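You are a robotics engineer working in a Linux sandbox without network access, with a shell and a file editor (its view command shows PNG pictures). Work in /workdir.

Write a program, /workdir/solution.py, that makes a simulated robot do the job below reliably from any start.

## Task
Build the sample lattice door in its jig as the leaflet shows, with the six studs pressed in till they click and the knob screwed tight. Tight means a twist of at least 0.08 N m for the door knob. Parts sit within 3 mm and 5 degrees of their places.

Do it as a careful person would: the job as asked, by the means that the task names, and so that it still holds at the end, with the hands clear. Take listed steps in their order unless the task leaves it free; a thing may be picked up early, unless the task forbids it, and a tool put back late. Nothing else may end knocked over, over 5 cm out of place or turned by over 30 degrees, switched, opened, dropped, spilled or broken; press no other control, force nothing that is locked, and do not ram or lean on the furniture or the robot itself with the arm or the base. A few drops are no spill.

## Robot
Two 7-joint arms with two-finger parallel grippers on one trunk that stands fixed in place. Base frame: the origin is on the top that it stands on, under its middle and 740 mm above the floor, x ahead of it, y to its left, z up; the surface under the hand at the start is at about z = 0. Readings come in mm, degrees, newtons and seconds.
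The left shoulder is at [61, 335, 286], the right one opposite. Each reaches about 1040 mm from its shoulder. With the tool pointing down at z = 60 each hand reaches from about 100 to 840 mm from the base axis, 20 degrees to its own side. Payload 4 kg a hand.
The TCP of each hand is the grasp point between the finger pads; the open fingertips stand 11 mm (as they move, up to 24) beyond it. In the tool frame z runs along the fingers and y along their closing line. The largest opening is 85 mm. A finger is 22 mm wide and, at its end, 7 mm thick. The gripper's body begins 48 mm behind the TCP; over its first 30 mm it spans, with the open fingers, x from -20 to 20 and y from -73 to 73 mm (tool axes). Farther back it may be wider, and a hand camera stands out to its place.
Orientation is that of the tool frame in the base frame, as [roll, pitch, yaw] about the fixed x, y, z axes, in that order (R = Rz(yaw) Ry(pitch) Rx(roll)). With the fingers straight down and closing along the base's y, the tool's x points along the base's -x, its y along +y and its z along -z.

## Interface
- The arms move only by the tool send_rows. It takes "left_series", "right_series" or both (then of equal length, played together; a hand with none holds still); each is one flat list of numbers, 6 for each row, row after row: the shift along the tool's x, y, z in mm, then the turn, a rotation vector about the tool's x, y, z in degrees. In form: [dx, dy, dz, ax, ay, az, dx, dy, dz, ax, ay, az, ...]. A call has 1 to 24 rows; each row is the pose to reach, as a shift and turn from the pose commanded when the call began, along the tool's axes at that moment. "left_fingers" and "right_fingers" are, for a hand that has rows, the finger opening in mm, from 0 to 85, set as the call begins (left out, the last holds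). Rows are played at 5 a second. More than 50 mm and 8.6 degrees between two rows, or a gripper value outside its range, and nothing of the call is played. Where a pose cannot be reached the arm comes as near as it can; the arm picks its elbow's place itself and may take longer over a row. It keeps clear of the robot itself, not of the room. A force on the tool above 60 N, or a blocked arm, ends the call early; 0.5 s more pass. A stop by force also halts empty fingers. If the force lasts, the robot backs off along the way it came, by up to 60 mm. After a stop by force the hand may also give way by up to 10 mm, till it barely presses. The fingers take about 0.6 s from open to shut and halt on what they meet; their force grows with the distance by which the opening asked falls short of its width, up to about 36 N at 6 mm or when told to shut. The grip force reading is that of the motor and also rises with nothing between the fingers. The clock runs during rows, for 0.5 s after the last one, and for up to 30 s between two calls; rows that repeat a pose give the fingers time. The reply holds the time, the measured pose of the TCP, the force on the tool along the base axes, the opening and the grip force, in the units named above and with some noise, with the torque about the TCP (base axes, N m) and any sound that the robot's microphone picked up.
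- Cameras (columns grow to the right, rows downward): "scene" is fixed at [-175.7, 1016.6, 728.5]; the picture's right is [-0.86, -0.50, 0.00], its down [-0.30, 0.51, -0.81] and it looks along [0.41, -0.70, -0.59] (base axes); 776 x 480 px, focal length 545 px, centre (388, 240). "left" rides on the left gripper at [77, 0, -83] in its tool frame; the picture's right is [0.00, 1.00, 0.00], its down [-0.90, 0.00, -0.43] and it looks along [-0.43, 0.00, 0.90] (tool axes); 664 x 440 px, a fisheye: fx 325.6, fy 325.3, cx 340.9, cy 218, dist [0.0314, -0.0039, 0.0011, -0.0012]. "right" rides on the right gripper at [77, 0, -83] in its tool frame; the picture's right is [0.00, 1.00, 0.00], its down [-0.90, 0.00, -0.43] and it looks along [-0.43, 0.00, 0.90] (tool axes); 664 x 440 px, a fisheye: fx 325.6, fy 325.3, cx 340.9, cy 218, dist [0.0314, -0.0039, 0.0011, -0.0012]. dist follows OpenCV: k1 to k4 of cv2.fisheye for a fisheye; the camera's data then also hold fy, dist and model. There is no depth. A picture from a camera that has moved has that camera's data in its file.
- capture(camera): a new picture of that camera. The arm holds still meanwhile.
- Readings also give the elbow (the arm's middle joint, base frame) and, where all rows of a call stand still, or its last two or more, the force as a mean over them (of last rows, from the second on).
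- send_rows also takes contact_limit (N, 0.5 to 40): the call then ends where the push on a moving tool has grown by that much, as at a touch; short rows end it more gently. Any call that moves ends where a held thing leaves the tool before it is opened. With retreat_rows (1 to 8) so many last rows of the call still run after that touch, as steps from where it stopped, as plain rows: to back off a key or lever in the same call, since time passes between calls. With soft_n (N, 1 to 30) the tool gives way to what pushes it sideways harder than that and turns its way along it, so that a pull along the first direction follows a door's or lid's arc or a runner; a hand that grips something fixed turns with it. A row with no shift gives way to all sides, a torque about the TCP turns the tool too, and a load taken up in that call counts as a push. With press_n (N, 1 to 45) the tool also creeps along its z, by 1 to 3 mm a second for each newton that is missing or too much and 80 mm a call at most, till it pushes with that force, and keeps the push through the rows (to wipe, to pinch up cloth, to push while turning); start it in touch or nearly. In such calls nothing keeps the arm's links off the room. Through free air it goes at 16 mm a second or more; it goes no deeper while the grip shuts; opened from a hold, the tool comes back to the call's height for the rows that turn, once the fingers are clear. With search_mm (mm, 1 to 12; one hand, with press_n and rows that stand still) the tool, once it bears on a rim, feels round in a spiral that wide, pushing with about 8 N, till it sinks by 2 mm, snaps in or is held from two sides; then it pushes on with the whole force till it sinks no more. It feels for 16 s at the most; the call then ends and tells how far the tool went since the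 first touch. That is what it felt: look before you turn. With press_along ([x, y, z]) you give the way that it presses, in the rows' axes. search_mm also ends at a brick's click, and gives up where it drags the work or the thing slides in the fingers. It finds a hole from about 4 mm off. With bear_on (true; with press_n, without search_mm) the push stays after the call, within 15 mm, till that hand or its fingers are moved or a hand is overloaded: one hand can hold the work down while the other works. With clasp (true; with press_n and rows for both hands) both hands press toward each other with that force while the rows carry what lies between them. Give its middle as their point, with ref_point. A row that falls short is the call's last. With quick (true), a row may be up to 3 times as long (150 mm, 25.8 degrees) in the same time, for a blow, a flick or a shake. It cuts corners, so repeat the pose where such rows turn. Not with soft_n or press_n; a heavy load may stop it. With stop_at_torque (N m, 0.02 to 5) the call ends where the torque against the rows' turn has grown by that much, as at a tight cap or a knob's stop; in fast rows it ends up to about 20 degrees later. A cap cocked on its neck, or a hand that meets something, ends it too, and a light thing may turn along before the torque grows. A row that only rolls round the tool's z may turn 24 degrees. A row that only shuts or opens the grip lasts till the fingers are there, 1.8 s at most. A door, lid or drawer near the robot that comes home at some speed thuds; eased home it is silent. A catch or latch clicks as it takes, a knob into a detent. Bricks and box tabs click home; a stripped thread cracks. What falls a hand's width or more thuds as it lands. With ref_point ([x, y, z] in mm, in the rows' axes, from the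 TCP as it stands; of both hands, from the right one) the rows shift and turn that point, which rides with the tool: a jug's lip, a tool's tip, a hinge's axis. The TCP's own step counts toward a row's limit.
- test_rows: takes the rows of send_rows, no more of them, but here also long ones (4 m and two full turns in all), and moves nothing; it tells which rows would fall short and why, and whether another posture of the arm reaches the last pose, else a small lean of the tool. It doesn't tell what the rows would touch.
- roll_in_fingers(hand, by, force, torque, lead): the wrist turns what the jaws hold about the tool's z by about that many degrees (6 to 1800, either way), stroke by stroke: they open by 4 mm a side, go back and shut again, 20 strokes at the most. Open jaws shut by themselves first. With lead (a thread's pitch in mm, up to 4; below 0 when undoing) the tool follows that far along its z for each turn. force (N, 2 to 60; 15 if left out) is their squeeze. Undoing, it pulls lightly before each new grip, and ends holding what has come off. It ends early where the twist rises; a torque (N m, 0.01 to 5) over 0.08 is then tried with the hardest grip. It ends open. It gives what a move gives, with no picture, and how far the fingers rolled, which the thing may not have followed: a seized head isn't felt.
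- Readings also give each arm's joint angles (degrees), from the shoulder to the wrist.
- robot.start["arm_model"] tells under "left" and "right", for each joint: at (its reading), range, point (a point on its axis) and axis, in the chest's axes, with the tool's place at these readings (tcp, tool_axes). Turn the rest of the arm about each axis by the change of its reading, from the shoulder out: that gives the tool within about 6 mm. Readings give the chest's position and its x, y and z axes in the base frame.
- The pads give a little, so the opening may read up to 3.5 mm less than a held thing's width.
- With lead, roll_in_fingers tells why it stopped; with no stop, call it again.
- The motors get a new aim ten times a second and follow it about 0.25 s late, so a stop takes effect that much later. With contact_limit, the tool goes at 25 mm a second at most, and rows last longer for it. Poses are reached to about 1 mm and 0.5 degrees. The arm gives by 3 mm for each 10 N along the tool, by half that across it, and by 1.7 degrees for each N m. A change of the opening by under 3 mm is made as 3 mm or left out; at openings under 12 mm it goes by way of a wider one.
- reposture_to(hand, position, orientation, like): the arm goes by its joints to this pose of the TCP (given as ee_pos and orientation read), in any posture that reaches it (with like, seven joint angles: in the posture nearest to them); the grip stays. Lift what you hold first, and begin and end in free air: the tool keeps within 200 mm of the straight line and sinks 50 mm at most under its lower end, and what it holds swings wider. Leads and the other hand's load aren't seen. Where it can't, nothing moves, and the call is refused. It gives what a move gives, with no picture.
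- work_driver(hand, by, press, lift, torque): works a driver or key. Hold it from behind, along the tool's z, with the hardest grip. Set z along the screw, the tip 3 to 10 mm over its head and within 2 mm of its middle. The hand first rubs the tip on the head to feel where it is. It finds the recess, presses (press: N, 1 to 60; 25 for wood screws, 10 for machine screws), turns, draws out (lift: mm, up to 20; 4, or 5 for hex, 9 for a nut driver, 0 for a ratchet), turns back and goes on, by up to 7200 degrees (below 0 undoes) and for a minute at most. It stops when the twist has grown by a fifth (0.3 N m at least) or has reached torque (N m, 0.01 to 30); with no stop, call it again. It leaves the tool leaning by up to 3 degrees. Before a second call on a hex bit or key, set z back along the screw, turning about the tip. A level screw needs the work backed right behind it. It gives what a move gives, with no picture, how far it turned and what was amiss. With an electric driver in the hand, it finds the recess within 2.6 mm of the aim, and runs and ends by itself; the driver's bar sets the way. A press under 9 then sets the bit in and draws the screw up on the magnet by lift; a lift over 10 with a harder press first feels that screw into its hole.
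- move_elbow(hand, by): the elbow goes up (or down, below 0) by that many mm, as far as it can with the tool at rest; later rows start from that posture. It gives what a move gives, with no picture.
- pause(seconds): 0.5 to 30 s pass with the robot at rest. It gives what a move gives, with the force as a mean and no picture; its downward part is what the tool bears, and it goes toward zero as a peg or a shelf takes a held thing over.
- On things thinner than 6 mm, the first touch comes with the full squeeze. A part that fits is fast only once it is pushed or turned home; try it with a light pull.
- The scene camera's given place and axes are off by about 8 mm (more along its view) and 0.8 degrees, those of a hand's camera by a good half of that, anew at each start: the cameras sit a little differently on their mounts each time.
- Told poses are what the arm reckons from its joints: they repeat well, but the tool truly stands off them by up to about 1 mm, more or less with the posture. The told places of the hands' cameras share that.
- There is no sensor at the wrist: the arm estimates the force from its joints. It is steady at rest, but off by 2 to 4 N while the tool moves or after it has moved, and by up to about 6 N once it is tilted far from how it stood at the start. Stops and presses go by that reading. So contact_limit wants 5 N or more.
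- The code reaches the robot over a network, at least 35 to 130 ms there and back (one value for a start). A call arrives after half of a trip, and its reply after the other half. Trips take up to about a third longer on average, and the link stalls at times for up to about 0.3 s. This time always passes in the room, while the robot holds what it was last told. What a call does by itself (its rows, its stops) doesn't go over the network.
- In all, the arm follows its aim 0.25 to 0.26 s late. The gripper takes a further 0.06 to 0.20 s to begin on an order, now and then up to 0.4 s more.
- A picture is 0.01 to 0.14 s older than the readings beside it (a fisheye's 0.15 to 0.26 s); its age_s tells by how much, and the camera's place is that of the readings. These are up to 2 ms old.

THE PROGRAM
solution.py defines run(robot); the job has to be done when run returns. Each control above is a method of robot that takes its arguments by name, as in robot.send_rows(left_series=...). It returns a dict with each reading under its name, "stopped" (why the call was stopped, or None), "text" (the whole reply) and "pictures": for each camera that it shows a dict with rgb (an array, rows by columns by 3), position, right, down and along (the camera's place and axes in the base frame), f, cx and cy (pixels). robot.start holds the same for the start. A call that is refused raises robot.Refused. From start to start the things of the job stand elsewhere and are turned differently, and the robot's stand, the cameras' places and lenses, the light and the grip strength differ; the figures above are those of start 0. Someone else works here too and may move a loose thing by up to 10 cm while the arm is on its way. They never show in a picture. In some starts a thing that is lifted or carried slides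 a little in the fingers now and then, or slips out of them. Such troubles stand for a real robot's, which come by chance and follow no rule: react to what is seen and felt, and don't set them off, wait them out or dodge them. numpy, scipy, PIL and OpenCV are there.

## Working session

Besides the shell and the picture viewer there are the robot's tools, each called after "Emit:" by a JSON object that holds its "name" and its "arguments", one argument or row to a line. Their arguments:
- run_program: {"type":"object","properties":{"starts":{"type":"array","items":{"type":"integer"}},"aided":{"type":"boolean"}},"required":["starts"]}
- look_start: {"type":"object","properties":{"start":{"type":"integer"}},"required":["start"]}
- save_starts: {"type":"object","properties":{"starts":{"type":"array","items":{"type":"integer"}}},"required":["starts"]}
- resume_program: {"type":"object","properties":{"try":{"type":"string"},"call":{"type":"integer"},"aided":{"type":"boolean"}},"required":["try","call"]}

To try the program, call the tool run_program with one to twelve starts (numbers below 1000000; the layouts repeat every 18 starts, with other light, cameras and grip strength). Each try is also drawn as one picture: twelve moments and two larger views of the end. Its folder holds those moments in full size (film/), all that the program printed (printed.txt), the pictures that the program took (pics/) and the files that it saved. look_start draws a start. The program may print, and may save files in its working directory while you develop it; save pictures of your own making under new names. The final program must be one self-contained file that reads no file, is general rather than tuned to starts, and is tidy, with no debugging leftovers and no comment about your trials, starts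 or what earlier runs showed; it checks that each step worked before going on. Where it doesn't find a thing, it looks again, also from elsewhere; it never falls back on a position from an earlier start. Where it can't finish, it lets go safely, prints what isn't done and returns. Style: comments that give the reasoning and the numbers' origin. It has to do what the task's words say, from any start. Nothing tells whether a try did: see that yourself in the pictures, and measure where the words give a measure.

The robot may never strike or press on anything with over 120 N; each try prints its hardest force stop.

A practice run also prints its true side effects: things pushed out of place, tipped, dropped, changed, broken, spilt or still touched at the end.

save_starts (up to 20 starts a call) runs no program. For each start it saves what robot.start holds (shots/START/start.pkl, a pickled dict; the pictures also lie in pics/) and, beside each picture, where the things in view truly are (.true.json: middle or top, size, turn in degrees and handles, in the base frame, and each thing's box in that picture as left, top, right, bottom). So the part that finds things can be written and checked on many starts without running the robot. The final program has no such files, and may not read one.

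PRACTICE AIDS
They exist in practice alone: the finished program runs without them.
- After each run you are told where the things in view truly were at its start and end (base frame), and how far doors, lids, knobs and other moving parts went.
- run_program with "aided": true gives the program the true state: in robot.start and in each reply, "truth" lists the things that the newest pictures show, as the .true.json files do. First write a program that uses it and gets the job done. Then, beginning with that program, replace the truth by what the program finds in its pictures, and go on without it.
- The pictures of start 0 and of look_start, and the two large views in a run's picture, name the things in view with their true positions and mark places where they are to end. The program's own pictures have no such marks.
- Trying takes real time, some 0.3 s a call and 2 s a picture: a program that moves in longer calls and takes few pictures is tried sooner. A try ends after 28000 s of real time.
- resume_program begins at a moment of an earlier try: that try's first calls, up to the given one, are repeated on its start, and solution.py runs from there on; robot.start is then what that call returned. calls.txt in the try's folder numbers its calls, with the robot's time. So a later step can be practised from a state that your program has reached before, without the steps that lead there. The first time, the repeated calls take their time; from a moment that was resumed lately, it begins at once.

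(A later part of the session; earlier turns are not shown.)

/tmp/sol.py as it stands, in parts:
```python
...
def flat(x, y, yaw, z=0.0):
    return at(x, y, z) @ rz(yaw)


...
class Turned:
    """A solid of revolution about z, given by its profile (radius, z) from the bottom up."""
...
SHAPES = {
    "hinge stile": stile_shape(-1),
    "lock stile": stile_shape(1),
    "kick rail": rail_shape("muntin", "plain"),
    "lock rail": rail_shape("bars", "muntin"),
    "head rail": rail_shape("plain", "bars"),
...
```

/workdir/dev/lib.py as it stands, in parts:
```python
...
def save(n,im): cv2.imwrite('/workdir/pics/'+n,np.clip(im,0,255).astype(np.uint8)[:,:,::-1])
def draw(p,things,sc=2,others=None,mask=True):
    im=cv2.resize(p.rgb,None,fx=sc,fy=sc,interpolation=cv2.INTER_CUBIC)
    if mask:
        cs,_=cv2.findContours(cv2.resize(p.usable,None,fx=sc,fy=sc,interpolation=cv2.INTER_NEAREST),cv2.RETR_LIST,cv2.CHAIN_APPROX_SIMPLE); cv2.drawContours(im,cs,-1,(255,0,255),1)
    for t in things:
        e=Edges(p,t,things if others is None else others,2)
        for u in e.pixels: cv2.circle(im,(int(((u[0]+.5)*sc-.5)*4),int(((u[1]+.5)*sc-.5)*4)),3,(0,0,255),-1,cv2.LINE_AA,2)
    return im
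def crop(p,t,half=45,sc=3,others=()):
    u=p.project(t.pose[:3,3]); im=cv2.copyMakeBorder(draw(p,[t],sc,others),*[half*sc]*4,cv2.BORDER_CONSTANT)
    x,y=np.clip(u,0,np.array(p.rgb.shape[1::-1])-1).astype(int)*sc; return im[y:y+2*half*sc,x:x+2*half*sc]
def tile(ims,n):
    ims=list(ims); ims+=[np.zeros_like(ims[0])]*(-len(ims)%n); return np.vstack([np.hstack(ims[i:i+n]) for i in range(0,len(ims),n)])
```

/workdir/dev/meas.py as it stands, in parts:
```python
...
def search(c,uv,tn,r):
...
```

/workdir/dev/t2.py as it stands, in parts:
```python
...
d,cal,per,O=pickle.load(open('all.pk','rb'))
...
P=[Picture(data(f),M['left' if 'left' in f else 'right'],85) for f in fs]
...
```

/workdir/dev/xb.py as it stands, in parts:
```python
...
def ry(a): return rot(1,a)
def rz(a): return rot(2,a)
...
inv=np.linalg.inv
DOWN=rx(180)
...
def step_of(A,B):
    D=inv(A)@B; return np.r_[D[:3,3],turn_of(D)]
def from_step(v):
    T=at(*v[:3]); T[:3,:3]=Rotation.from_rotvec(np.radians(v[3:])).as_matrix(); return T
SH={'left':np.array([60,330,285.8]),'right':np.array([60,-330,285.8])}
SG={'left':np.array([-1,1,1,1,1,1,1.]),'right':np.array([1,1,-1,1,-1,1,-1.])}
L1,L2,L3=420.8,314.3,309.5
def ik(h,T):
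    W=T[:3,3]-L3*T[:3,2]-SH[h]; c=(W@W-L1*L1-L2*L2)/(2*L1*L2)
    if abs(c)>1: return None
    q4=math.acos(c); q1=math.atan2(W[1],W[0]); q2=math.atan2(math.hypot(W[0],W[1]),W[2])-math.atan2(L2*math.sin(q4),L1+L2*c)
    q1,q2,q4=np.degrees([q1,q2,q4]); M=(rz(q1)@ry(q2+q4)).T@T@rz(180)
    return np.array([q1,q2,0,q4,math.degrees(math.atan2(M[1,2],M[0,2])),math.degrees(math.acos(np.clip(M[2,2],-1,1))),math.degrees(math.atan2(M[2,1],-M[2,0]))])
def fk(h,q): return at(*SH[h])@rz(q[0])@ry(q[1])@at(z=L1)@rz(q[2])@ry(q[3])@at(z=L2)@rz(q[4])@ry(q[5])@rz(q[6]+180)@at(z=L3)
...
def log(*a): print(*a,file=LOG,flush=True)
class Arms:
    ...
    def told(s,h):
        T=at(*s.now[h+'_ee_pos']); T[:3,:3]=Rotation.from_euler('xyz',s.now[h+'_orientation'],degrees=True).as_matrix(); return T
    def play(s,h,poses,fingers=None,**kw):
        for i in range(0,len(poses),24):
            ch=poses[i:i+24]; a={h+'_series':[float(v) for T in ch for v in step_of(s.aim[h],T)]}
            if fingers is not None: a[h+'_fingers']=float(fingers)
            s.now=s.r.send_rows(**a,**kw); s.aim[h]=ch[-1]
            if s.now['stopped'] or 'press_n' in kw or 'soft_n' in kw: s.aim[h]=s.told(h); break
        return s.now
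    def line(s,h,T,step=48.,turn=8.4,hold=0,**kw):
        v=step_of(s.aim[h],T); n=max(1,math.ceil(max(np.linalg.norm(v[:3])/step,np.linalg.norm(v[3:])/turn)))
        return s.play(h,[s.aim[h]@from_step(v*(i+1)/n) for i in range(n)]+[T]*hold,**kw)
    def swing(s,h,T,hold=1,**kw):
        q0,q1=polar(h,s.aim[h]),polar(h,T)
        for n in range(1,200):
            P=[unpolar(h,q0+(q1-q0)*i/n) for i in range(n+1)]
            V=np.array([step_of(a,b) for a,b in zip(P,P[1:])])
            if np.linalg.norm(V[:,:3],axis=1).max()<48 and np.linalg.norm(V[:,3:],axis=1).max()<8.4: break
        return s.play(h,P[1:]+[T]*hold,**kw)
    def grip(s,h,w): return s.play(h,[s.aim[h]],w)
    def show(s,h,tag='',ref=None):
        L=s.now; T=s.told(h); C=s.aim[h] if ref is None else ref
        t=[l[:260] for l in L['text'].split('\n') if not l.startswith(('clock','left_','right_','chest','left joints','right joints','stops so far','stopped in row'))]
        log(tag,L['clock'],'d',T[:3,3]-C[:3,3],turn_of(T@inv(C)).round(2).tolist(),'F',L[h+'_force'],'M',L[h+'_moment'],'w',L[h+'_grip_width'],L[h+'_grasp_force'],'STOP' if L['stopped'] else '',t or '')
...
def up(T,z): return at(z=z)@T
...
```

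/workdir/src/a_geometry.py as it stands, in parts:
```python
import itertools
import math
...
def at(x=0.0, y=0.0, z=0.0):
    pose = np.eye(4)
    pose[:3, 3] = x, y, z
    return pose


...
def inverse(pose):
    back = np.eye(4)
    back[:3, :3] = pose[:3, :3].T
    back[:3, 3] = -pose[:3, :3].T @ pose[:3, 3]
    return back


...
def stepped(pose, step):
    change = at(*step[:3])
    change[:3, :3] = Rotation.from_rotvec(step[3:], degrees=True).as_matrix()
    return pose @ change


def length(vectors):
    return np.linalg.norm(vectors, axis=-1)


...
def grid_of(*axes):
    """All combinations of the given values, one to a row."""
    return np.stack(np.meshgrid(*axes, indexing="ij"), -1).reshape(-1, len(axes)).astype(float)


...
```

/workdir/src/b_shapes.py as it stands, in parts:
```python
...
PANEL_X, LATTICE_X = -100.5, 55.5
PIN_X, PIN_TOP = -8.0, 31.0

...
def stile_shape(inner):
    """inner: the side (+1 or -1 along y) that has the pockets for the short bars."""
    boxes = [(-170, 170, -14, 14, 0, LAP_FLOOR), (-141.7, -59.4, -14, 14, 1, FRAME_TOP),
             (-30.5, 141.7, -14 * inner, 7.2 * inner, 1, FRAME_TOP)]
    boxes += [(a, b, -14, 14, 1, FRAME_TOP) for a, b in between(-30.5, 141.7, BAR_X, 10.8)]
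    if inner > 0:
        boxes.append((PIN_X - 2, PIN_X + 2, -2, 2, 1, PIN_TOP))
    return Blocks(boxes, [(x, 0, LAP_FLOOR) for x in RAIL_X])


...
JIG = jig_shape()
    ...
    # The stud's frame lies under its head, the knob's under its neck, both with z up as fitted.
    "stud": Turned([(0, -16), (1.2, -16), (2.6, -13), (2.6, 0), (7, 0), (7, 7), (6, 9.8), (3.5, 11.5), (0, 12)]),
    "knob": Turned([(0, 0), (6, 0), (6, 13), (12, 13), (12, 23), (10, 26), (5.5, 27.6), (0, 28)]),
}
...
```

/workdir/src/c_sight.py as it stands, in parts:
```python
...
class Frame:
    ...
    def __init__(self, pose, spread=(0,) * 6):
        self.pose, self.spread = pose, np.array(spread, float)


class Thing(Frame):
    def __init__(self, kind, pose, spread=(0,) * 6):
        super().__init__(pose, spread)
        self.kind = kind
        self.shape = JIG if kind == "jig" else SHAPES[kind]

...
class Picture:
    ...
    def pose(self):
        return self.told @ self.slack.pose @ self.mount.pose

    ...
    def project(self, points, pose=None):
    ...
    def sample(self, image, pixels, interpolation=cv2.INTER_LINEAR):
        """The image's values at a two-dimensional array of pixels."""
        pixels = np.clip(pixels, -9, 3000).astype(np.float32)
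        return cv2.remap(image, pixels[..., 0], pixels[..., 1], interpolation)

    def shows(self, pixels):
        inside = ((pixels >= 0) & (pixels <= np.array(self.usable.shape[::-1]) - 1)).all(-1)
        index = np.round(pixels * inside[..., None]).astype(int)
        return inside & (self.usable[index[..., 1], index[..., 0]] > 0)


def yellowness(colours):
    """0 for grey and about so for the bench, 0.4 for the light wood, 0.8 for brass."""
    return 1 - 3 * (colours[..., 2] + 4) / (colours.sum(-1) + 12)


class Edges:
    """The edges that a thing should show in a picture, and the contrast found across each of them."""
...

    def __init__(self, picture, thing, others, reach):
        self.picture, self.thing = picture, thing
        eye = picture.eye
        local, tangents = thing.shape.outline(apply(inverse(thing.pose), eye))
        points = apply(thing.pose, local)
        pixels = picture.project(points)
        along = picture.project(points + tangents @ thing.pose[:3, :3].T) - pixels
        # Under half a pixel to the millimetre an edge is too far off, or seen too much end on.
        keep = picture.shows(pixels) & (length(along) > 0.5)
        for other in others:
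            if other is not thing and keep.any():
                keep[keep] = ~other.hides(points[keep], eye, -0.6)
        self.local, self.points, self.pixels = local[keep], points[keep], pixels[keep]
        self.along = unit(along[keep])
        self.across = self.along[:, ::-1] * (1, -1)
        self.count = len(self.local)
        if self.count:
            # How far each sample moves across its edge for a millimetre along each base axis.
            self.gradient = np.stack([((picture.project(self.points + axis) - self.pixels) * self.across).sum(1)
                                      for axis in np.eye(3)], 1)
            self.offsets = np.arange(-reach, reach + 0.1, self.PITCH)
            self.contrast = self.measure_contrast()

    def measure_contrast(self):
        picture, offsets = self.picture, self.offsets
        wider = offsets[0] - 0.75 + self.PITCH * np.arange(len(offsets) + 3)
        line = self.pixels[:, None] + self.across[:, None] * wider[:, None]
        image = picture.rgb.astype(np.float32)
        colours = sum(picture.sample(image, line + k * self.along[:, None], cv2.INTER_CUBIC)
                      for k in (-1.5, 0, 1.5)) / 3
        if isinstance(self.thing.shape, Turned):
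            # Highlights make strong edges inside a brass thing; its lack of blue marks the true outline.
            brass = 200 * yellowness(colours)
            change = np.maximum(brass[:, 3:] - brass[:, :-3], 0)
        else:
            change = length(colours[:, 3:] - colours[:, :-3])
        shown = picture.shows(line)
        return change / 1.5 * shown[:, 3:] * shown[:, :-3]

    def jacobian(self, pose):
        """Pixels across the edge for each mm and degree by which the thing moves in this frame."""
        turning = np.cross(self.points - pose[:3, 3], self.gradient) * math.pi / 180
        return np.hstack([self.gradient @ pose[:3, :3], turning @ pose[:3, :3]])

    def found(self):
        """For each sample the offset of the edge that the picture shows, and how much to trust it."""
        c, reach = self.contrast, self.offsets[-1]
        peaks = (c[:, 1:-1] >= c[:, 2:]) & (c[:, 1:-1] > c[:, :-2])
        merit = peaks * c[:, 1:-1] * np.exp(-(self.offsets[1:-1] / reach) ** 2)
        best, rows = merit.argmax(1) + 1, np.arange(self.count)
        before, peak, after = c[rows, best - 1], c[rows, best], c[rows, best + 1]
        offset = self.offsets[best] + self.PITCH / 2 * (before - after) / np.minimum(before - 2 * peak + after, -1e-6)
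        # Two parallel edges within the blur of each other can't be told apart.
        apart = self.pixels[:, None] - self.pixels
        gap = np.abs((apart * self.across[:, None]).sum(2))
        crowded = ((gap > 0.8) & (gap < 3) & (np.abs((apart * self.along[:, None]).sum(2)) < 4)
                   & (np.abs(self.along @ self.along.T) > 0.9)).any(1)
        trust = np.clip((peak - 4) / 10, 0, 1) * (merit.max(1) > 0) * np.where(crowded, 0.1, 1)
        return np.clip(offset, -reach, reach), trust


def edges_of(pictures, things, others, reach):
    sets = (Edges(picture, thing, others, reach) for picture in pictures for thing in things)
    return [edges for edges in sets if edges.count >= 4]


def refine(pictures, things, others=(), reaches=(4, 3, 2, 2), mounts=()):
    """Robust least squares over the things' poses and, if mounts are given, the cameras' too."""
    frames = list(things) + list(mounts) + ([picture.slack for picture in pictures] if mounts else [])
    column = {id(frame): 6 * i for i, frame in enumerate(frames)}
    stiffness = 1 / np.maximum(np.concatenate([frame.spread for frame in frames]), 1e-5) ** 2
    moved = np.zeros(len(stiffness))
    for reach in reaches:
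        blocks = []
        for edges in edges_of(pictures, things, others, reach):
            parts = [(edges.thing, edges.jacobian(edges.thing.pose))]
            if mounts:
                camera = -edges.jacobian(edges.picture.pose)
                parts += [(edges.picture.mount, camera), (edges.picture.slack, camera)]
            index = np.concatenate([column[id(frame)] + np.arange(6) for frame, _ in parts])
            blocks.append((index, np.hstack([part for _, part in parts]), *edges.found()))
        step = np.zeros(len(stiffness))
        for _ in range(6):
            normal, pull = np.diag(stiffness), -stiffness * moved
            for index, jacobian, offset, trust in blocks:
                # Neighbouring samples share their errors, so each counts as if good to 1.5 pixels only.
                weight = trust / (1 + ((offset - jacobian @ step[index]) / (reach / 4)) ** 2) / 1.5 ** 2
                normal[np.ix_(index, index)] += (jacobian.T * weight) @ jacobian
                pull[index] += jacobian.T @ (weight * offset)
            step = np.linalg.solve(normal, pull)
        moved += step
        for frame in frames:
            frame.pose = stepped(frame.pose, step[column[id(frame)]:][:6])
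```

View /workdir/pics/a.png

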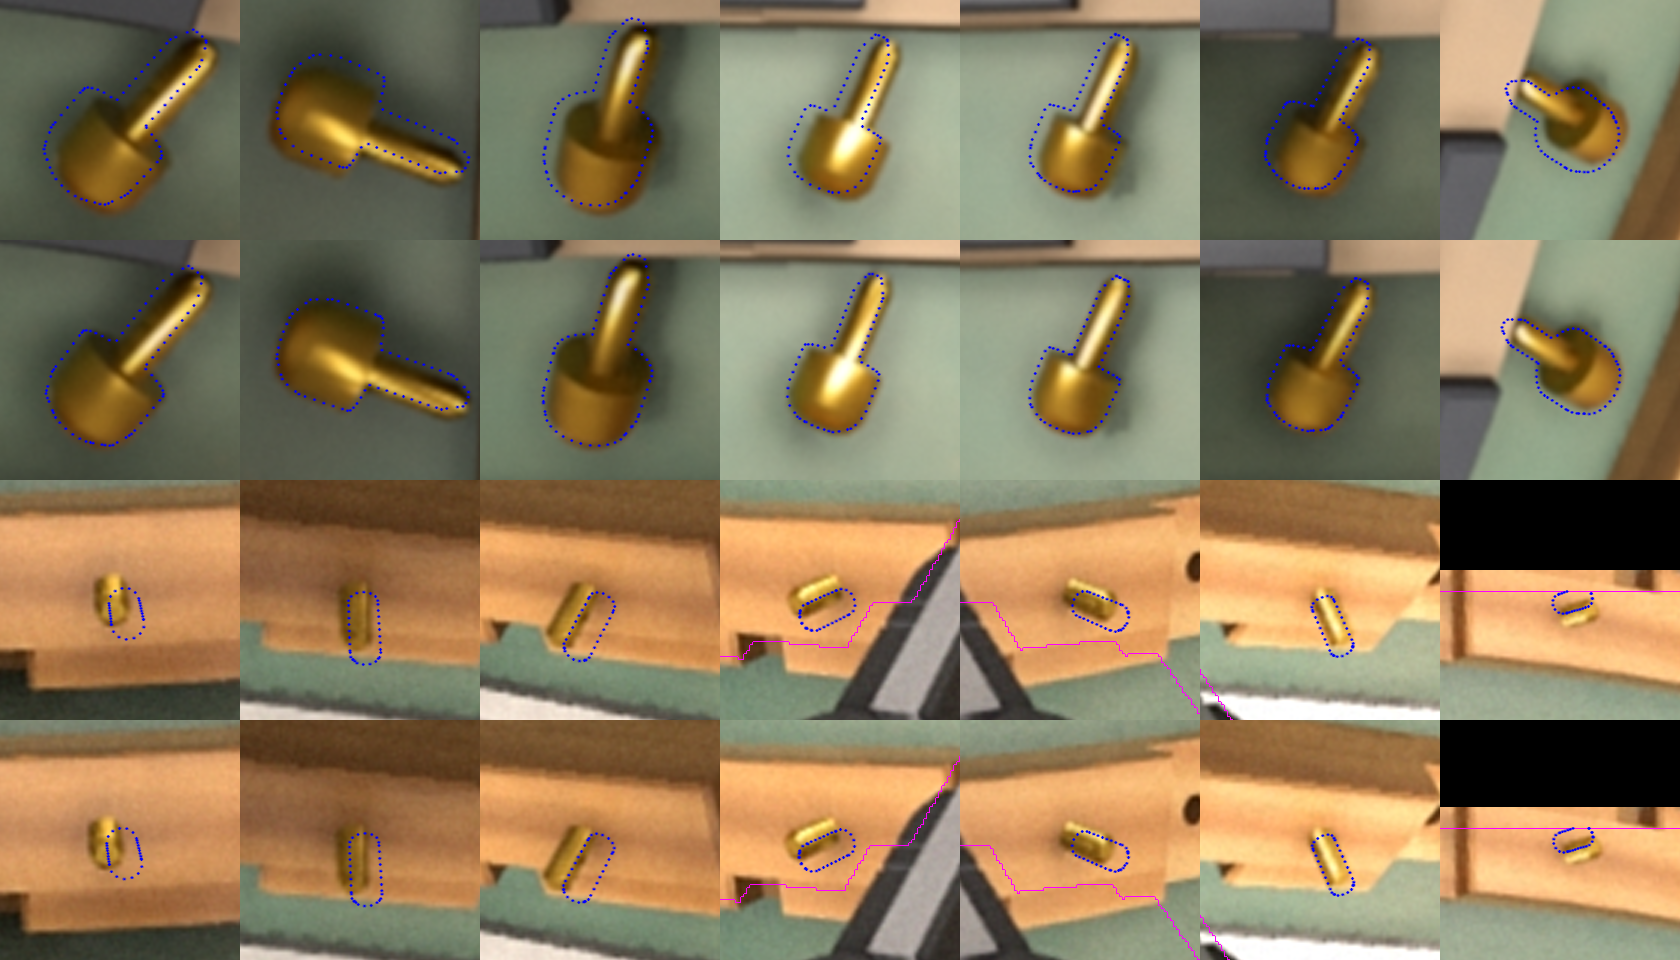

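```bash
cd /workdir/dev; cat > t3.py <<'EOF'
exec(open('t2.py').read().split('ims=[]')[0])
t=Thing('stud',flat(443,150.3,-25,7)@ry(90),(1,5,5,15,2,0))
e=Edges(P[17],t,[],5); o,tr=e.found(); c=e.pixels.mean(0)
for i in range(0,e.count,9): print((e.pixels[i]-c).round(),e.across[i].round(1),e.contrast[i].round().astype(int),o[i].round(1))
EOF
python3 t3.py; grep -n "across =" ../src/c_sight.py
```

```text
[ 27. -24.] [-1.  -0.3] [ 3  5  9 15 23 30 33 26 13  3  0  2  5  7  8  7  6  7 11 17 23] -2.1
[ 10. -21.] [0.8 0.7] [ 0  0  0  0  1  2  5 10 18 25 32 40 40 37 28 20 16 13 11  1  0] 0.8
[ 9. -1.] [-0.7 -0.7] [ 3  5  9 13 18 25 29 32 32 29 20  4  0  0  0  0  0  0  0  0  7] -1.3
[-19.  -4.] [0.8 0.7] [ 0  0  1  0  0  0  0  1  3  6  9 11 16 22 27 31 29 24 19 15 12] 2.6
[-10.  27.] [ 0.3 -1. ] [ 1  2  5  7 11 17 24 32 36 35 28 17  5  0  0  0  0  1  1  1  1] -0.8
[ 25. -18.] [-0.3 -0.9] [ 3  5  8 11 14 19 22 24 22 16  6  0  0  0  0  0  3  8 12 15 17] -1.5
[12. 13.] [-0.8 -0.6] [ 0  0  1  1  3  5  8 13 17 21 24 22 19 13  9  5  2  1  2  3  5] 0.0
[-24.   2.] [0.9 0.4] [ 0  0  0  0  0  1  1  1  2  4  8 11 15 20 24 26 26 25 22 17 13] 2.9
[-16.  25.] [ 0.5 -0.9] [ 0  0  0  2  5  9 14 20 26 32 36 35 29 18  8  0  0  0  0  0  0] 0.2
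108:        self.across = self.along[:, ::-1] * (1, -1)
```

```bash
cd /workdir/dev; python3 - <<'EOF'
s=open('../src/c_sight.py').read()
s=s.replace('''    def shows(self, pixels):''','''    @functools.cached_property
    def slopes(self):
        """Per pixel the colour gradient's tensor (xx, xy, yy) and the gradient of yellowness."""
        image = cv2.GaussianBlur(self.rgb.astype(np.float32), (0, 0), 0.7)
        image = np.dstack([image, 200 * yellowness(image)])
        dx, dy = (cv2.Sobel(image, cv2.CV_32F, *order) / 8 for order in ((1, 0), (0, 1)))
        products = [(a[..., :3] * b[..., :3]).sum(2) for a, b in ((dx, dx), (dx, dy), (dy, dy))]
        return np.dstack(products) * self.usable[..., None], np.dstack([dx[..., 3], dy[..., 3]]) * self.usable[..., None]

    def shows(self, pixels):''')
s=s.replace('''            self.offsets = np.arange(-reach, reach + 0.1, self.PITCH)
            self.contrast = self.measure_contrast()

    def measure_contrast(self):
        picture, offsets = self.picture, self.offsets
''','''
    def support(self, pixels, chosen=slice(None)):
        """0 to 1 for each sample: how clearly the picture has an edge of that direction at those pixels."""
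        x, y = self.across[chosen].T
        if isinstance(self.thing.shape, Turned):
            dx, dy = np.moveaxis(self.picture.sample(self.picture.slopes[1], pixels), -1, 0)
            across, along = np.maximum(dx * x + dy * y, 0), np.abs(dx * y - dy * x)
        else:
            xx, xy, yy = np.moveaxis(self.picture.sample(self.picture.slopes[0], pixels), -1, 0)
            square = np.maximum(xx * x * x + 2 * xy * x * y + yy * y * y, 0)
            across, along = np.sqrt(square), np.sqrt(np.maximum(xx + yy - square, 0))
        clear = np.maximum(across - along, 0)
        return clear / (clear + 8)

    def contrast(self, offsets):
        picture = self.picture
''')
s=s.replace("def __init__(self, picture, thing, others, reach):","def __init__(self, picture, thing, others):")
s=s.replace('''    def found(self):''','''    def found(self, reach):''').replace("        c, reach = self.contrast, self.offsets[-1]\n","        offsets = np.arange(-reach, reach + 0.1, self.PITCH)\n        c = self.contrast(offsets)\n").replace("self.offsets[","offsets[")
s=s.replace("def edges_of(pictures, things, others, reach):\n    sets = (Edges(picture, thing, others, reach)","def edges_of(pictures, things, others):\n    sets = (Edges(picture, thing, others)").replace("edges_of(pictures, things, others, reach)","edges_of(pictures, things, others)").replace("*edges.found()","*edges.found(reach)")
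s=s.replace('''def refine(''','''def search(pictures, thing, others, ranges):
    """Try a grid of poses within the ranges (along and about the thing's axes) and take the best."""
    sets = edges_of(pictures, [thing], others)
    if not sets:
        return
    # Grid steps of about two pixels, which is the width of an edge; coarser if that is too many.
    speed = np.max([np.percentile(np.abs(edges.jacobian(thing.pose)), 90, axis=0) for edges in sets], 0)
    counts = np.abs(ranges) * speed / 2
    while np.prod(2 * np.ceil(counts) + 1) > 6000:
        counts *= 0.9
    steps = grid_of(*(np.linspace(-r, r, 2 * n + 1) if n else [0] for r, n in zip(ranges, np.ceil(counts).astype(int))))
    turns = Rotation.from_rotvec(steps[:, 3:], degrees=True).as_matrix()
    score = np.zeros(len(steps))
    for edges in sets:
        chosen = slice(None, None, 1 + edges.count // 160)
        moved = np.einsum("hij,nj->hni", turns, edges.local[chosen]) + steps[:, None, :3]
        pixels = edges.picture.project(moved, inverse(thing.pose) @ edges.picture.pose)
        score += edges.support(pixels, chosen).sum(1) * chosen.step
    far = length(steps / np.maximum(ranges, 1e-6))
    thing.pose = stepped(thing.pose, steps[np.argmax(score * (1 - 0.03 * far))])


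def support(pictures, thing, others):
    """The mean support of the thing's edges where it is believed to be, and the number of samples."""
    values = [edges.support(edges.pixels + edges.across * np.array([-0.7, 0, 0.7])[:, None, None]).max(0)
              for edges in edges_of(pictures, [thing], others)]
    values = np.concatenate(values + [np.zeros(0)])
    return (float(values.mean()) if len(values) else 0.0), len(values)


def refine(''')
open('../src/c_sight.py','w').write(s)
s=open('../src/a_geometry.py').read().replace("import itertools","import functools\nimport itertools"); open('../src/a_geometry.py','w').write(s)
s=open('lib.py').read().replace("else others,2)","else others)"); open('lib.py','w').write(s)
EOF
cat > t3.py <<'EOF'
exec(open('t2.py').read().split('ims=[]')[0])
from scipy.optimize import minimize
sol.SHAPES['pin']=Turned([(0,0),(2.3,0),(2.3,10.5),(2,11),(0,11)])
def near(t,n=5): return sorted([p for p in P if p.shows(p.project(t.pose[:3,3]))],key=lambda p:length(p.eye-t.pose[:3,3]))[:n]
T=[Thing('stud',flat(x,y,yaw,7)@ry(90),(.3,5,5,15,1,0)) for x,y,yaw in ((473,431,-90),(537,275,-45),(442,147,-22),(303,220,-60),(135,224,-140),(600,450,90))]
T+=[Thing('knob',at(260,-494),(5,5,.3,0,0,0)),Thing('pin',flat(*O['ls'])@at(-8,0,20),(3,3,.3,0,0,0))]
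ims=[]
for t in T:
    ps=near(t); t0=time.time()
    search(ps,t,[],(0,6,6,20,0,0) if t.kind=='stud' else (5,5,0,0,0,0)); refine(ps,[t],reaches=(3,3,2))
    z=t.pose[:3,2]; print(t.pose[:3,3],np.degrees([np.arctan2(z[1],z[0]),np.arcsin(z[2])]),round(time.time()-t0,2),support(ps,t,[]))
    ims+=[crop(p,t,36,3) for p in ps[:3]]
print((inverse(flat(*O['ls']))@t.pose)[:3,3])
for kind in ('stud','knob','pin'):
    R=[]
    for t in T:
        if t.kind==kind:
            for e in edges_of(near(t),[t],[]):
                o,tr=e.found(4); R+=list(np.c_[e.local[:,2],np.hypot(*e.local[:,:2].T),-o/length(e.gradient)][tr>.5])
    R=np.array(R); print(kind,[(z,round(float(np.median(R[k,1])),1),round(float(np.median(R[k,2])),2)) for z in range(-16,29,2) for k in [abs(R[:,0]-z)<=1] if k.sum()>5])
save('a.png',tile(ims,8))
EOF
python3 t3.py
```

```text
[472.21 433.9    7.1 ] [-99.05  -0.15] 1.52 (0.6821693050243466, 368)
[539.23 276.94   7.12] [-37.03  -0.15] 0.88 (0.6859744133282426, 331)
[443.05 150.92   7.35] [-23.04  -0.47] 1.45 (0.6990003347399042, 346)
[304.92 222.61   7.1 ] [-60.56  -0.02] 1.36 (0.6031174872273686, 358)
[135.7  226.14   7.11] [-142.2    -0.01] 0.82 (0.6477146675383707, 299)
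[601.58 456.76   7.2 ] [103.09  -0.13] 0.71 (0.6382031188612856, 321)
[ 260.77 -494.18    0.16] [-10.07  90.  ] 0.98 (0.6357505290538513, 370)
[ 483.45 -145.94   19.94] [-32.5  90. ] 0.59 (0.5919797666267357, 177)
[-5.94 -2.65 19.94]
stud [(-16, 1.2, 0.02), (-14, 2.6, 0.11), (-12, 2.6, 0.05), (-10, 2.6, 0.06), (-8, 2.6, 0.06), (-6, 2.6, 0.05), (-4, 2.6, 0.07), (-2, 2.6, 0.12), (0, 7.0, -0.58), (2, 7.0, -0.58), (4, 7.0, -0.6), (6, 7.0, -0.63), (8, 7.0, -0.56), (10, 6.0, -0.22), (12, 3.5, -0.13)]
knob [(0, 6.0, -1.22), (2, 6.0, -0.49), (4, 6.0, -0.4), (6, 6.0, -0.43), (8, 6.0, -0.61), (12, 12.0, -2.01), (14, 12.0, -1.68), (16, 12.0, -0.58), (18, 12.0, -0.4), (20, 12.0, -0.47), (22, 12.0, 0.13), (24, 12.0, 0.2), (26, 10.0, -0.03), (28, 5.5, -0.27)]
pin [(0, 2.3, -0.21), (2, 2.3, -0.04), (4, 2.3, 0.03), (6, 2.3, 0.11), (8, 2.3, 0.05), (10, 2.3, -0.1), (12, 2.0, -0.21)]
```

View /workdir/pics/a.png

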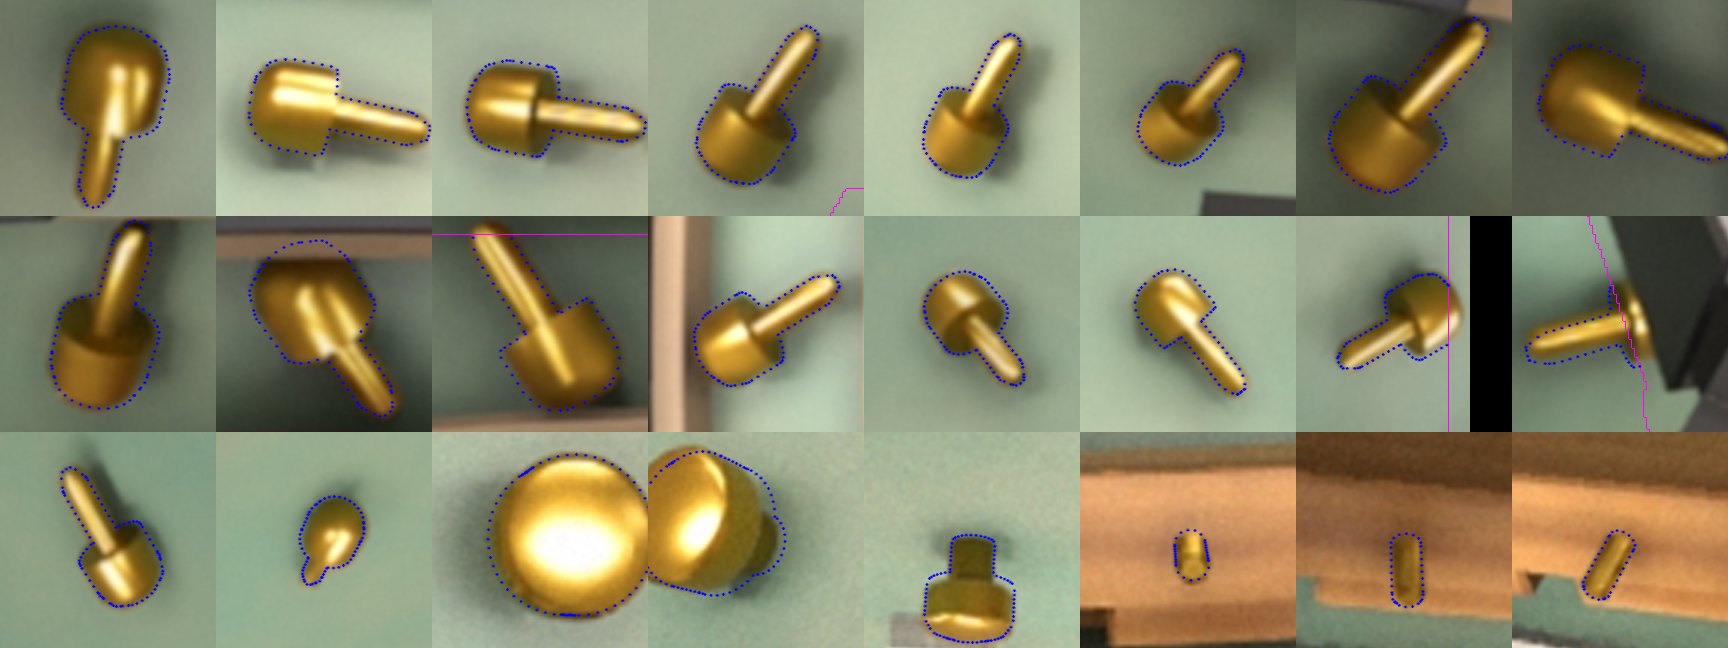

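```bash
cd /workdir/dev; python3 - <<'EOF'
s=open('../src/c_sight.py').read()
s=s.replace("""            brass = 200 * yellowness(colours)
            change = np.maximum(brass[:, 3:] - brass[:, :-3], 0)""","""            change = np.maximum(colours[:, :-3, 2] - colours[:, 3:, 2], 0) * 1.5""")
open('../src/c_sight.py','w').write(s)
s=open('../src/b_shapes.py').read()
s=s.replace("(6, 13), (12, 13), (12, 23), (10, 26)","(6, 14.5), (12, 14.5), (12, 23.5), (10, 26)").replace("PIN_X, PIN_TOP = -8.0, 31.0","PIN_X, PIN_Y, PIN_TOP = -6.0, -2.8, 31.0").replace("(PIN_X - 2, PIN_X + 2, -2, 2, 1, PIN_TOP)","(PIN_X - 2, PIN_X + 2, PIN_Y - 2, PIN_Y + 2, 1, PIN_TOP)")
open('../src/b_shapes.py','w').write(s)
EOF
python3 t3.py
```

```text
[472.45 433.62   7.18] [-98.15  -0.36] 1.2 (0.6927888747068817, 365)
[539.35 276.65   7.05] [-37.94   0.01] 0.98 (0.6965577174202916, 331)
[443.11 150.59   7.3 ] [-23.98  -0.16] 1.14 (0.7091495564284329, 346)
[305.1  222.54   7.05] [-59.07  -0.21] 1.51 (0.5984185240197247, 354)
[136.14 225.72   7.16] [-140.56    0.1 ] 0.82 (0.6634332915527104, 301)
[601.97 456.87   7.25] [101.78   0.05] 0.59 (0.6312001245901528, 317)
[ 260.63 -494.81    0.51] [55.46 90.  ] 0.89 (0.7340028097247236, 360)
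[ 483.36 -145.93   19.99] [-18.1  90. ] 0.88 (0.5896405818871449, 177)
[-5.96 -2.74 19.99]
stud [(-16, 1.2, 0.32), (-14, 2.6, 0.47), (-12, 2.6, 0.27), (-10, 2.6, 0.24), (-8, 2.6, 0.23), (-6, 2.6, 0.22), (-4, 2.6, 0.26), (-2, 2.6, 0.31), (0, 7.0, -0.16), (2, 7.0, -0.27), (4, 7.0, -0.32), (6, 7.0, -0.28), (8, 7.0, -0.15), (10, 6.0, 0.01), (12, 3.5, 0.01)]
knob [(0, 6.0, -0.1), (2, 6.0, 0.09), (4, 6.0, 0.16), (6, 6.0, 0.29), (10, 6.0, 0.28), (14, 12.0, -0.3), (16, 12.0, -0.02), (18, 12.0, 0.08), (20, 12.0, 0.12), (22, 12.0, 0.22), (24, 12.0, 0.66), (26, 10.0, 0.66), (28, 5.5, 1.48)]
pin [(0, 2.3, 0.09), (2, 2.3, 0.15), (4, 2.3, 0.17), (6, 2.3, 0.21), (8, 2.3, 0.21), (10, 2.3, 0.04), (12, 2.0, -0.07)]
```

```bash
cd /workdir/dev; python3 - <<'EOF'
s=open('../src/b_shapes.py').read()
s=s.replace("(0, -16), (1.2, -16), (2.6, -13), (2.6, 0), (7, 0), (7, 7), (6, 9.8)","(0, -16.2), (1.4, -16.2), (2.8, -13.5), (2.8, 0), (6.8, 0), (6.8, 7), (6, 9.8)").replace("(12, 23.5), (10, 26), (5.5, 27.6), (0, 28)","(12, 24.5), (10, 26.8), (5.5, 28.5), (0, 29)")
open('../src/b_shapes.py','w').write(s)
EOF
tail -2 ../runs/009_start16/calls.txt
cat >> xb.py <<'EOF'
LIM=np.array([175,126,175,145,175,117,175.])
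def ik2(h,T,q3=0.):
    W=T[:3,3]-L3*T[:3,2]-SH[h]; c=(W@W-L1*L1-L2*L2)/(2*L1*L2)
    if abs(c)>1: return []
    q4=math.acos(c); t=math.radians(q3); v=np.array([L2*math.sin(q4)*math.cos(t),L2*math.sin(q4)*math.sin(t),L1+L2*c]); r2=W[0]**2+W[1]**2-v[1]**2
    if r2<0: return []
    q1=math.atan2(W[1],W[0])-math.atan2(v[1],math.sqrt(r2)); q2=math.atan2(math.sqrt(r2),W[2])-math.atan2(v[0],v[2]); q1,q2,q4=np.degrees([q1,q2,q4])
    M=(rz(q1)@ry(q2)@rz(q3)@ry(q4)).T@T@rz(180)
    return [np.array([q1,q2,q3,q4,math.degrees(math.atan2(f*M[1,2],f*M[0,2])),f*math.degrees(math.acos(np.clip(M[2,2],-1,1))),math.degrees(math.atan2(f*M[2,1],-f*M[2,0]))]) for f in (1,-1)]
def margin(q): return (LIM-np.abs(q)).min()
def joints(b,h): return np.array(b.now[h+'_joint angles'])*SG[h]
def jswing(b,h,T,q1,hold=1,**kw):
    q0=joints(b,h); e0=step_of(fk(h,q0),b.aim[h]); e1=step_of(fk(h,q1),T)
    for n in range(1,200):
        P=[fk(h,q0+(q1-q0)*i/n)@from_step(e0+(e1-e0)*i/n) for i in range(n+1)]
        for i,p in enumerate(P): p[2,3]=max(p[2,3],P[0][2,3]+(T[2,3]-P[0][2,3])*i/n)
        V=np.array([step_of(a,b) for a,b in zip(P,P[1:])])
        if np.linalg.norm(V[:,:3],axis=1).max()<48 and np.linalg.norm(V[:,3:],axis=1).max()<8.4 and np.abs(q1-q0).max()/n<12: break
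    k=1+n//24; r=b.r.test_rows(**{h+'_series':[float(v) for p in P[::-1][::k][::-1] for v in step_of(b.aim[h],p)]})
    t=b.now['clock']; b.play(h,P[1:]+[T]*hold,**kw)
    log('jswing',n,round(b.now['clock']-t,1),q0,'->',q1,'got',joints(b,h),r['text'][:200])
def settle(b,h,T):
    for k in range(3):
        if np.linalg.norm(b.told(h)[:3,3]-T[:3,3])<.7: return
        b.aim[h]=b.told(h); b.line(h,T,hold=1)
EOF
cat > x3.py <<'EOF'
PARK={'left':flat(300,500,30,200)@DOWN,'right':flat(300,-450,-30,200)@DOWN}
def stud(b,h,x,y,yaw,X,Y,t=18,offs=(),azs=None):
    Lf=flat(x,y,yaw); G=at(-5+22*math.cos(math.radians(t)),0,1.3)@DOWN@ry(-t)@at(-11,0,-25); T=Lf@G
    H=inv(at(z=7)@ry(90))@G; hole=JIG@at(X,Y,20)
    q=max(ik2(h,up(T,70)),key=lambda q:-abs(q[4]))
    b.line(h,up(b.aim[h],max(0,130-b.aim[h][2,3]))); jswing(b,h,up(T,70),q,fingers=24); b.line(h,up(T,22),hold=1); settle(b,h,up(T,22)); b.r.capture(camera=h)
    b.line(h,T,step=5,hold=1,contact_limit=6); b.show(h,'at stud',T); b.grip(h,0); b.show(h,'shut',T); b.line(h,up(T,90),step=25); b.show(h,'lift')
    q0=joints(b,h); c=[]
    for az in azs or range(0,360,10):
        P=hole@rz(az)@at(z=16+4)@H; W=P[:3,3]-L3*P[:3,2]
        if W[0]>520 or P[0,2]<-.5: continue
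        for q in ik2(h,P):
            if margin(q)>20: c.append((np.abs(q-q0).max(),az,q))
    _,az,q=min(c,key=lambda c:c[0]); P=hole@rz(az)@at(z=16)@H
    jswing(b,h,up(P,50),q); b.line(h,up(P,4),step=15,hold=1); settle(b,h,up(P,4)); b.show(h,'hover az %d'%az,P); b.r.capture(camera=h)
    for off in list(offs)+[(0,0)]:
        Q=at(*off)@P; b.line(h,up(Q,3),hold=1); settle(b,h,up(Q,3)); b.line(h,up(Q,-9),step=2,contact_limit=5); b.show(h,'off %s'%(off,),P)
        if b.told(h)[2,3]>P[2,3]-5:
            b.play(h,[b.aim[h]]*2,press_n=6,search_mm=3,press_along=[float(v) for v in -b.aim[h][2,:3]]); b.show(h,'   s',P)
        b.r.capture(camera=h)
        if off!=(0,0): b.line(h,up(b.aim[h],13),step=5)
    b.grip(h,24); b.show(h,'open',P); b.line(h,up(P,30),hold=1); b.r.capture(camera=h); b.line(h,up(P,70))
    T=hole@at(z=12+25)@rz(yaw_to(h,hole)+89.96)@DOWN
    jswing(b,h,up(T,50),ik(h,T),fingers=0); b.line(h,up(T,20),hold=1); settle(b,h,up(T,20)); b.r.capture(camera=h)
    b.line(h,up(T,-3),step=3,contact_limit=5); b.show(h,'touch',T)
    for f in (10,20,30,45):
        b.play(h,[b.aim[h]]*6,press_n=f); b.show(h,'press %d'%f,T)
    b.line(h,up(b.aim[h],70),step=20,hold=1); b.aim[h]=b.told(h); b.r.capture(camera=h)
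def yaw_to(h,T): return math.degrees(math.atan2(T[1,3]-SH[h][1],T[0,3]-SH[h][0]))
def run(robot):
    b=Arms(robot)
    R=flat(400,-70,90,260)@DOWN@ry(75); log(ik2('right',R)); jswing(b,'right',R,ik2('right',R)[0] if margin(ik2('right',R)[0])>margin(ik2('right',R)[1]) else ik2('right',R)[1])
    for yaw,w in ((0,30),(-90,30),(-90,85)):
        b.swing('left',flat(400,170,yaw,210)@DOWN,fingers=w,hold=3); robot.capture(camera='right'); log(b.told('left').tolist())
    b.swing('left',PARK['left'])
    jswing(b,'right',PARK['right'],ik('right',PARK['right']))
    stud(b,'left',472.45,433.62,-98.15,-45,71,offs=((1,0),(0,-2)))
    stud(b,'left',443.1,150.6,-24,-156,-71,offs=((-1,1),))
    b.swing('left',PARK['left'])
EOF
cat xb.py x3.py > ../solution.py; python3 -c "
exec(open('xb.py').read().replace(\"open('log.txt','w')\",'None'))
R=flat(400,-70,90,260)@DOWN@ry(75); print(ik2('right',R), R@at(77,0,-83))"
```

```text
182 315.2 s send_rows
183 316.2 s send_rows
[array([  -6.5,   33.8,    0. ,  126.1,   78.7,   78.1, -159.6]), array([  -6.5,   33.8,    0. ,  126.1, -101.3,  -78.1,   20.4])] [[  -0.     1.     0.   400. ]
 [   0.3   -0.     1.  -130.2]
 [   1.     0.    -0.3  355.9]
 [   0.     0.     0.     1. ]]
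```

```bash
cd /workdir/dev; sed -i 's/R=flat(400,-70,90,260)@DOWN@ry(75)/R=flat(400,-10,90,290)@DOWN@ry(95)/; s/ log(ik2(.right.,R));//; s/flat(400,170,yaw,210)/flat(400,170,yaw,200)/' x3.py; cat xb.py x3.py > ../solution.py
```

```text
(no output)
```

Emit:
{"name": "resume_program", "arguments": {
  "try": "009_start16",
  "call": 183
}}

```text
start 16: the program ran to its end; ended at 466 s after 98 calls; force stops 0; side effects: none; picture: runs/010_start16/film.png
truly, at the start (base frame, mm): hinge stile middle [487.0, 210.0, 11.0], turned -90.0 degrees; lock stile middle [485.0, -152.0, 16.0], turned -88.0 degrees; kick rail middle [445.0, 509.0, 10.0], turned 86.0 degrees; lock rail middle [308.0, 319.0, 10.0], turned -84.0 degrees; head rail middle [305.0, 260.0, 10.0], turned -90.0 degrees; muntin middle [170.0, 313.0, 6.0], turned -100.0 degrees; raised panel middle [297.0, -349.0, 9.0], turned 4.0 degrees; long lattice bar middle [369.0, -286.0, 6.0], turned -90.0 degrees; raised panel middle [337.0, -461.0, 9.0], turned -71.0 degrees; long lattice bar middle [503.0, -410.0, 6.0], turned -43.0 degrees; short lattice bar middle [146.0, -86.0, 6.0], turned -35.0 degrees; short lattice bar middle [183.0, -215.0, 6.0], turned -90.0 degrees; short lattice bar middle [252.0, -253.0, 6.0], turned 84.0 degrees; door stud middle [137.0, 228.0, 7.0], turned 39.0 degrees; door stud middle [304.0, 224.0, 7.0], turned 30.0 degrees; door stud middle [441.0, 151.0, 7.0], turned 156.0 degrees
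truly, at the end (base frame, mm): hinge stile middle [399.0, 20.0, 23.0], turned -90.0 degrees; lock stile middle [254.0, 20.0, 28.0], turned -90.0 degrees; kick rail middle [445.0, 512.0, 10.0], turned 86.0 degrees; lock rail middle [325.0, 67.0, 22.0], turned -90.0 degrees; head rail middle [325.0, -136.0, 22.0], turned -90.0 degrees; muntin middle [170.0, 313.0, 6.0], turned -100.0 degrees; raised panel middle [297.0, -349.0, 9.0], turned 4.0 degrees; long lattice bar middle [369.0, -286.0, 6.0], turned -90.0 degrees; raised panel middle [337.0, -461.0, 9.0], turned -71.0 degrees; long lattice bar middle [503.0, -410.0, 6.0], turned -43.0 degrees; short lattice bar middle [146.0, -86.0, 6.0], turned -35.0 degrees; short lattice bar middle [183.0, -215.0, 6.0], turned -90.0 degrees; short lattice bar middle [252.0, -253.0, 6.0], turned 84.0 degrees; door stud middle [137.0, 228.0, 7.0], turned 39.0 degrees; door stud middle [304.0, 224.0, 7.0], turned 30.0 degrees; door stud middle [254.0, 176.0, 30.0], turned 80.0 degrees
```

```bash
cd /workdir/runs/010_start16; grep -v '^\[\[\|^lift' log.txt | sed -e 's/ M \[[^]]*\]//' -e 's/  */ /g' | cut -c1-330; python3 -c "
import cv2,glob,numpy as np
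fs=sorted(glob.glob('pics/*right.png'))[-3:]; print(fs)
cv2.imwrite('/workdir/pics/a.png',np.hstack([cv2.imread(f) for f in fs]))
fs=sorted(glob.glob('pics/*left.png'))[-15:]; print(fs)
ims=[cv2.resize(cv2.imread(f)[170:400,220:460],None,fx=1.6,fy=1.6,interpolation=cv2.INTER_CUBIC) for f in fs]
cv2.imwrite('/workdir/pics/b.png',np.vstack([np.hstack(ims[i:i+5]) for i in (0,5,10)]))
"
```

```text
jswing 24 6.3 [-13.7 3.3 -13.9 126. 1.2 50.9 1.4] -> [ 2. 46.5 0. 127.1 -87.5 -94.8 6.4] got [-43.4 104.2 95.2 125.5 -45.5 11.8 -51.7] every row is in reach
jswing 24 6.2 [-43.4 104.1 95.2 125.5 -45.5 11.8 -51.7] -> [-26.6 3.1 0. 125.6 -0. 51.3 3.4] got [-90.5 13.2 73.1 124.1 -16. 53. 21.9] every row is in reach
jswing 16 4.1 [ 40.9 6.5 -6.1 121.7 1.1 51.7 3.9] -> [ -0.6 30.5 0. 113.8 30.4 37.2 72.9] got [ 17.7 33.8 -26.1 112.8 48. 46.3 56.6] every row is in reach
at stud 357.4 d [0.7 0.7 0.3] [0.31, 0.05, 0.28] F [-0.5, -0.7, 0.4] w 23.6 0.1 
shut 358.5 d [0.7 0.7 0.3] [0.31, 0.05, 0.28] F [-0.5, -0.5, 0.2] w 13.9 42.2 
jswing 17 4.2 [ 20.2 31.5 -28.7 111.9 45.5 48.7 59.8] -> [ 8.6 63.6 0. 123.1 96.3 -71.1 7. ] got [ 53.5 93.2 -72.7 123.9 33. 18. 74.4] every row is in reach
hover az 0 367.6 d [-0.1 0.3 3.4] [-0.0, -0.06, -0.05] F [-1.0, -0.4, 2.0] w 13.6 41.6 
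off (1, 0) 370.6 d [ 0.4 0.1 -8.9] [-0.1, 0.03, -0.24] F [-3.0, 0.6, 4.2] w 13.6 41.6 
off (0, -2) 374.5 d [ 0.1 -2.1 -0.4] [-0.0, -0.09, -0.05] F [-0.2, -0.6, 3.6] w 13.6 41.5 STOP 
 s 380.5 d [ 0.2 1.1 -11.6] [-0.8, 0.4, -1.78] F [-0.1, -1.3, 3.1] w 13.6 41.6 STOP ['the left tool went since the first touch: [0.2, 3.2, -10.9]']
off (0, 0) 386.3 d [ 0.4 0.2 -2.8] [-0.0, -0.15, -0.26] F [-0.5, 0.5, 1.6] w 13.6 41.7 STOP 
 s 396.2 d [ 7. 8.4 -11.4] [-0.5, -0.22, 1.83] F [-1.3, 0.1, 1.8] w 0.0 34.0 STOP ['the left tool went since the first touch: [6.9, 8.0, -0.1]']
open 397.3 d [ 8.1 8.5 -11.7] [-0.5, -0.22, 1.83] F [-1.4, 0.3, 1.8] w 23.9 0.1 
jswing 20 4.8 [ 53.6 90.5 -74.7 125.1 31.8 17.5 72. ] -> [-38.2 34.9 0. 108.5 -0. 36.6 -0. ] got [-15.8 34.1 -32.8 104.9 24.3 48.1 -22.5] every row is in reach
touch 410.2 d [ 0.2 -0.7 0.3] [0.02, -0.14, 0.12] F [-0.1, 0.7, 1.7] w 0.0 33.6 STOP 
press 10 412.0 d [ 0.7 -1. 0.1] [-0.11, -0.3, 0.03] F [-0.8, 0.9, 8.9] w 0.0 32.0 
press 20 413.8 d [ 0.8 -1. -1. ] [-0.03, -0.36, 0.03] F [-2.1, 4.3, 19.6] w 0.0 31.4 ['heard: snap']
press 30 415.5 d [ 0.8 -1. -1.1] [0.05, -0.42, 0.03] F [-4.1, 5.9, 28.6] w 0.0 32.5 
press 45 417.3 d [ 0.8 -1.1 -1.2] [0.13, -0.48, 0.03] F [-7.3, 9.2, 45.9] w 0.0 32.2 
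jswing 4 1.6 [-15. 33.1 -33.8 104.2 23.6 49.8 -22. ] -> [-24.9 43.3 0. 86. -0.3 68.7 -0.7] got [ -9.1 46.9 -27.6 85.2 18.5 71. -16.7] every row is in reach
at stud 424.1 d [ 0.2 -0.4 -0.3] [-0.13, -0.05, -0.27] F [-1.1, -0.6, 0.2] w 23.9 0.1 
shut 425.1 d [ 0.2 -0.4 -0.3] [-0.13, -0.05, -0.27] F [-0.8, -0.6, 0.2] w 13.9 41.8 
jswing 22 5.3 [ -8.5 45.3 -28.6 84.3 17.9 73.6 -16.4] -> [ 25.3 63.7 0. 124.2 133.1 -66.5 6. ] got [ 71.3 96.2 -74.9 125. 29.7 53.5 87.8] every row is in reach
hover az 340 436.3 d [-0.2 0.3 4.1] [-0.04, -0.12, 0.14] F [-0.8, -0.8, 1.5] w 13.6 41.7 
off (-1, 1) 439.1 d [-1.2 1.8 -9.3] [-0.04, -0.12, 0.04] F [-1.6, 0.4, 2.4] w 13.6 41.7 
off (0, 0) 443.2 d [-0.7 0.3 -9.1] [-0.04, -0.12, 0.04] F [-0.9, -0.3, 1.8] w 13.6 41.9 
open 444.2 d [-0.6 0.4 -8.9] [-0.04, -0.12, 0.04] F [-0.9, -0.3, 2.0] w 24.5 0.0 
jswing 22 5.2 [ 71.2 93.3 -77.1 126. 26.9 53.1 87. ] -> [-38.4 21.3 0. 141. -0. 17.7 0. ] got [ -1. 16.8 -44.3 136.3 21.4 33.3 -23.7] every row is in reach
touch 454.7 d [-0.1 0.6 0.3] [-0.14, -0.02, -0.09] F [-0.3, 0.6, 1.1] w 0.0 34.3 STOP 
press 10 456.4 d [-0. 0.4 0.1] [-0.12, -0.16, -0.19] F [-0.7, 1.2, 10.1] w 0.0 31.9 
press 20 458.2 d [-0. 0.2 -0.1] [-0.12, -0.16, -0.19] F [-1.2, 2.6, 18.2] w 0.0 31.4 
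press 30 460.0 d [-0.2 0.4 -1.1] [-0.05, -0.22, -0.19] F [-1.7, 4.1, 31.5] w 0.0 31.8 ['heard: snap']
press 45 461.8 d [-0.2 0.4 -1.2] [-0.11, -0.3, -0.19] F [-2.2, 5.6, 45.2] w 0.0 32.4 
['pics/225_right.png', 'pics/227_right.png', 'pics/229_right.png']
['pics/239_left.png', 'pics/249_left.png', 'pics/252_left.png', 'pics/257_left.png', 'pics/265_left.png', 'pics/268_left.png', 'pics/277_left.png', 'pics/284_left.png', 'pics/289_left.png', 'pics/300_left.png', 'pics/303_left.png', 'pics/307_left.png', 'pics/310_left.png', 'pics/316_left.png', 'pics/323_left.png']
```

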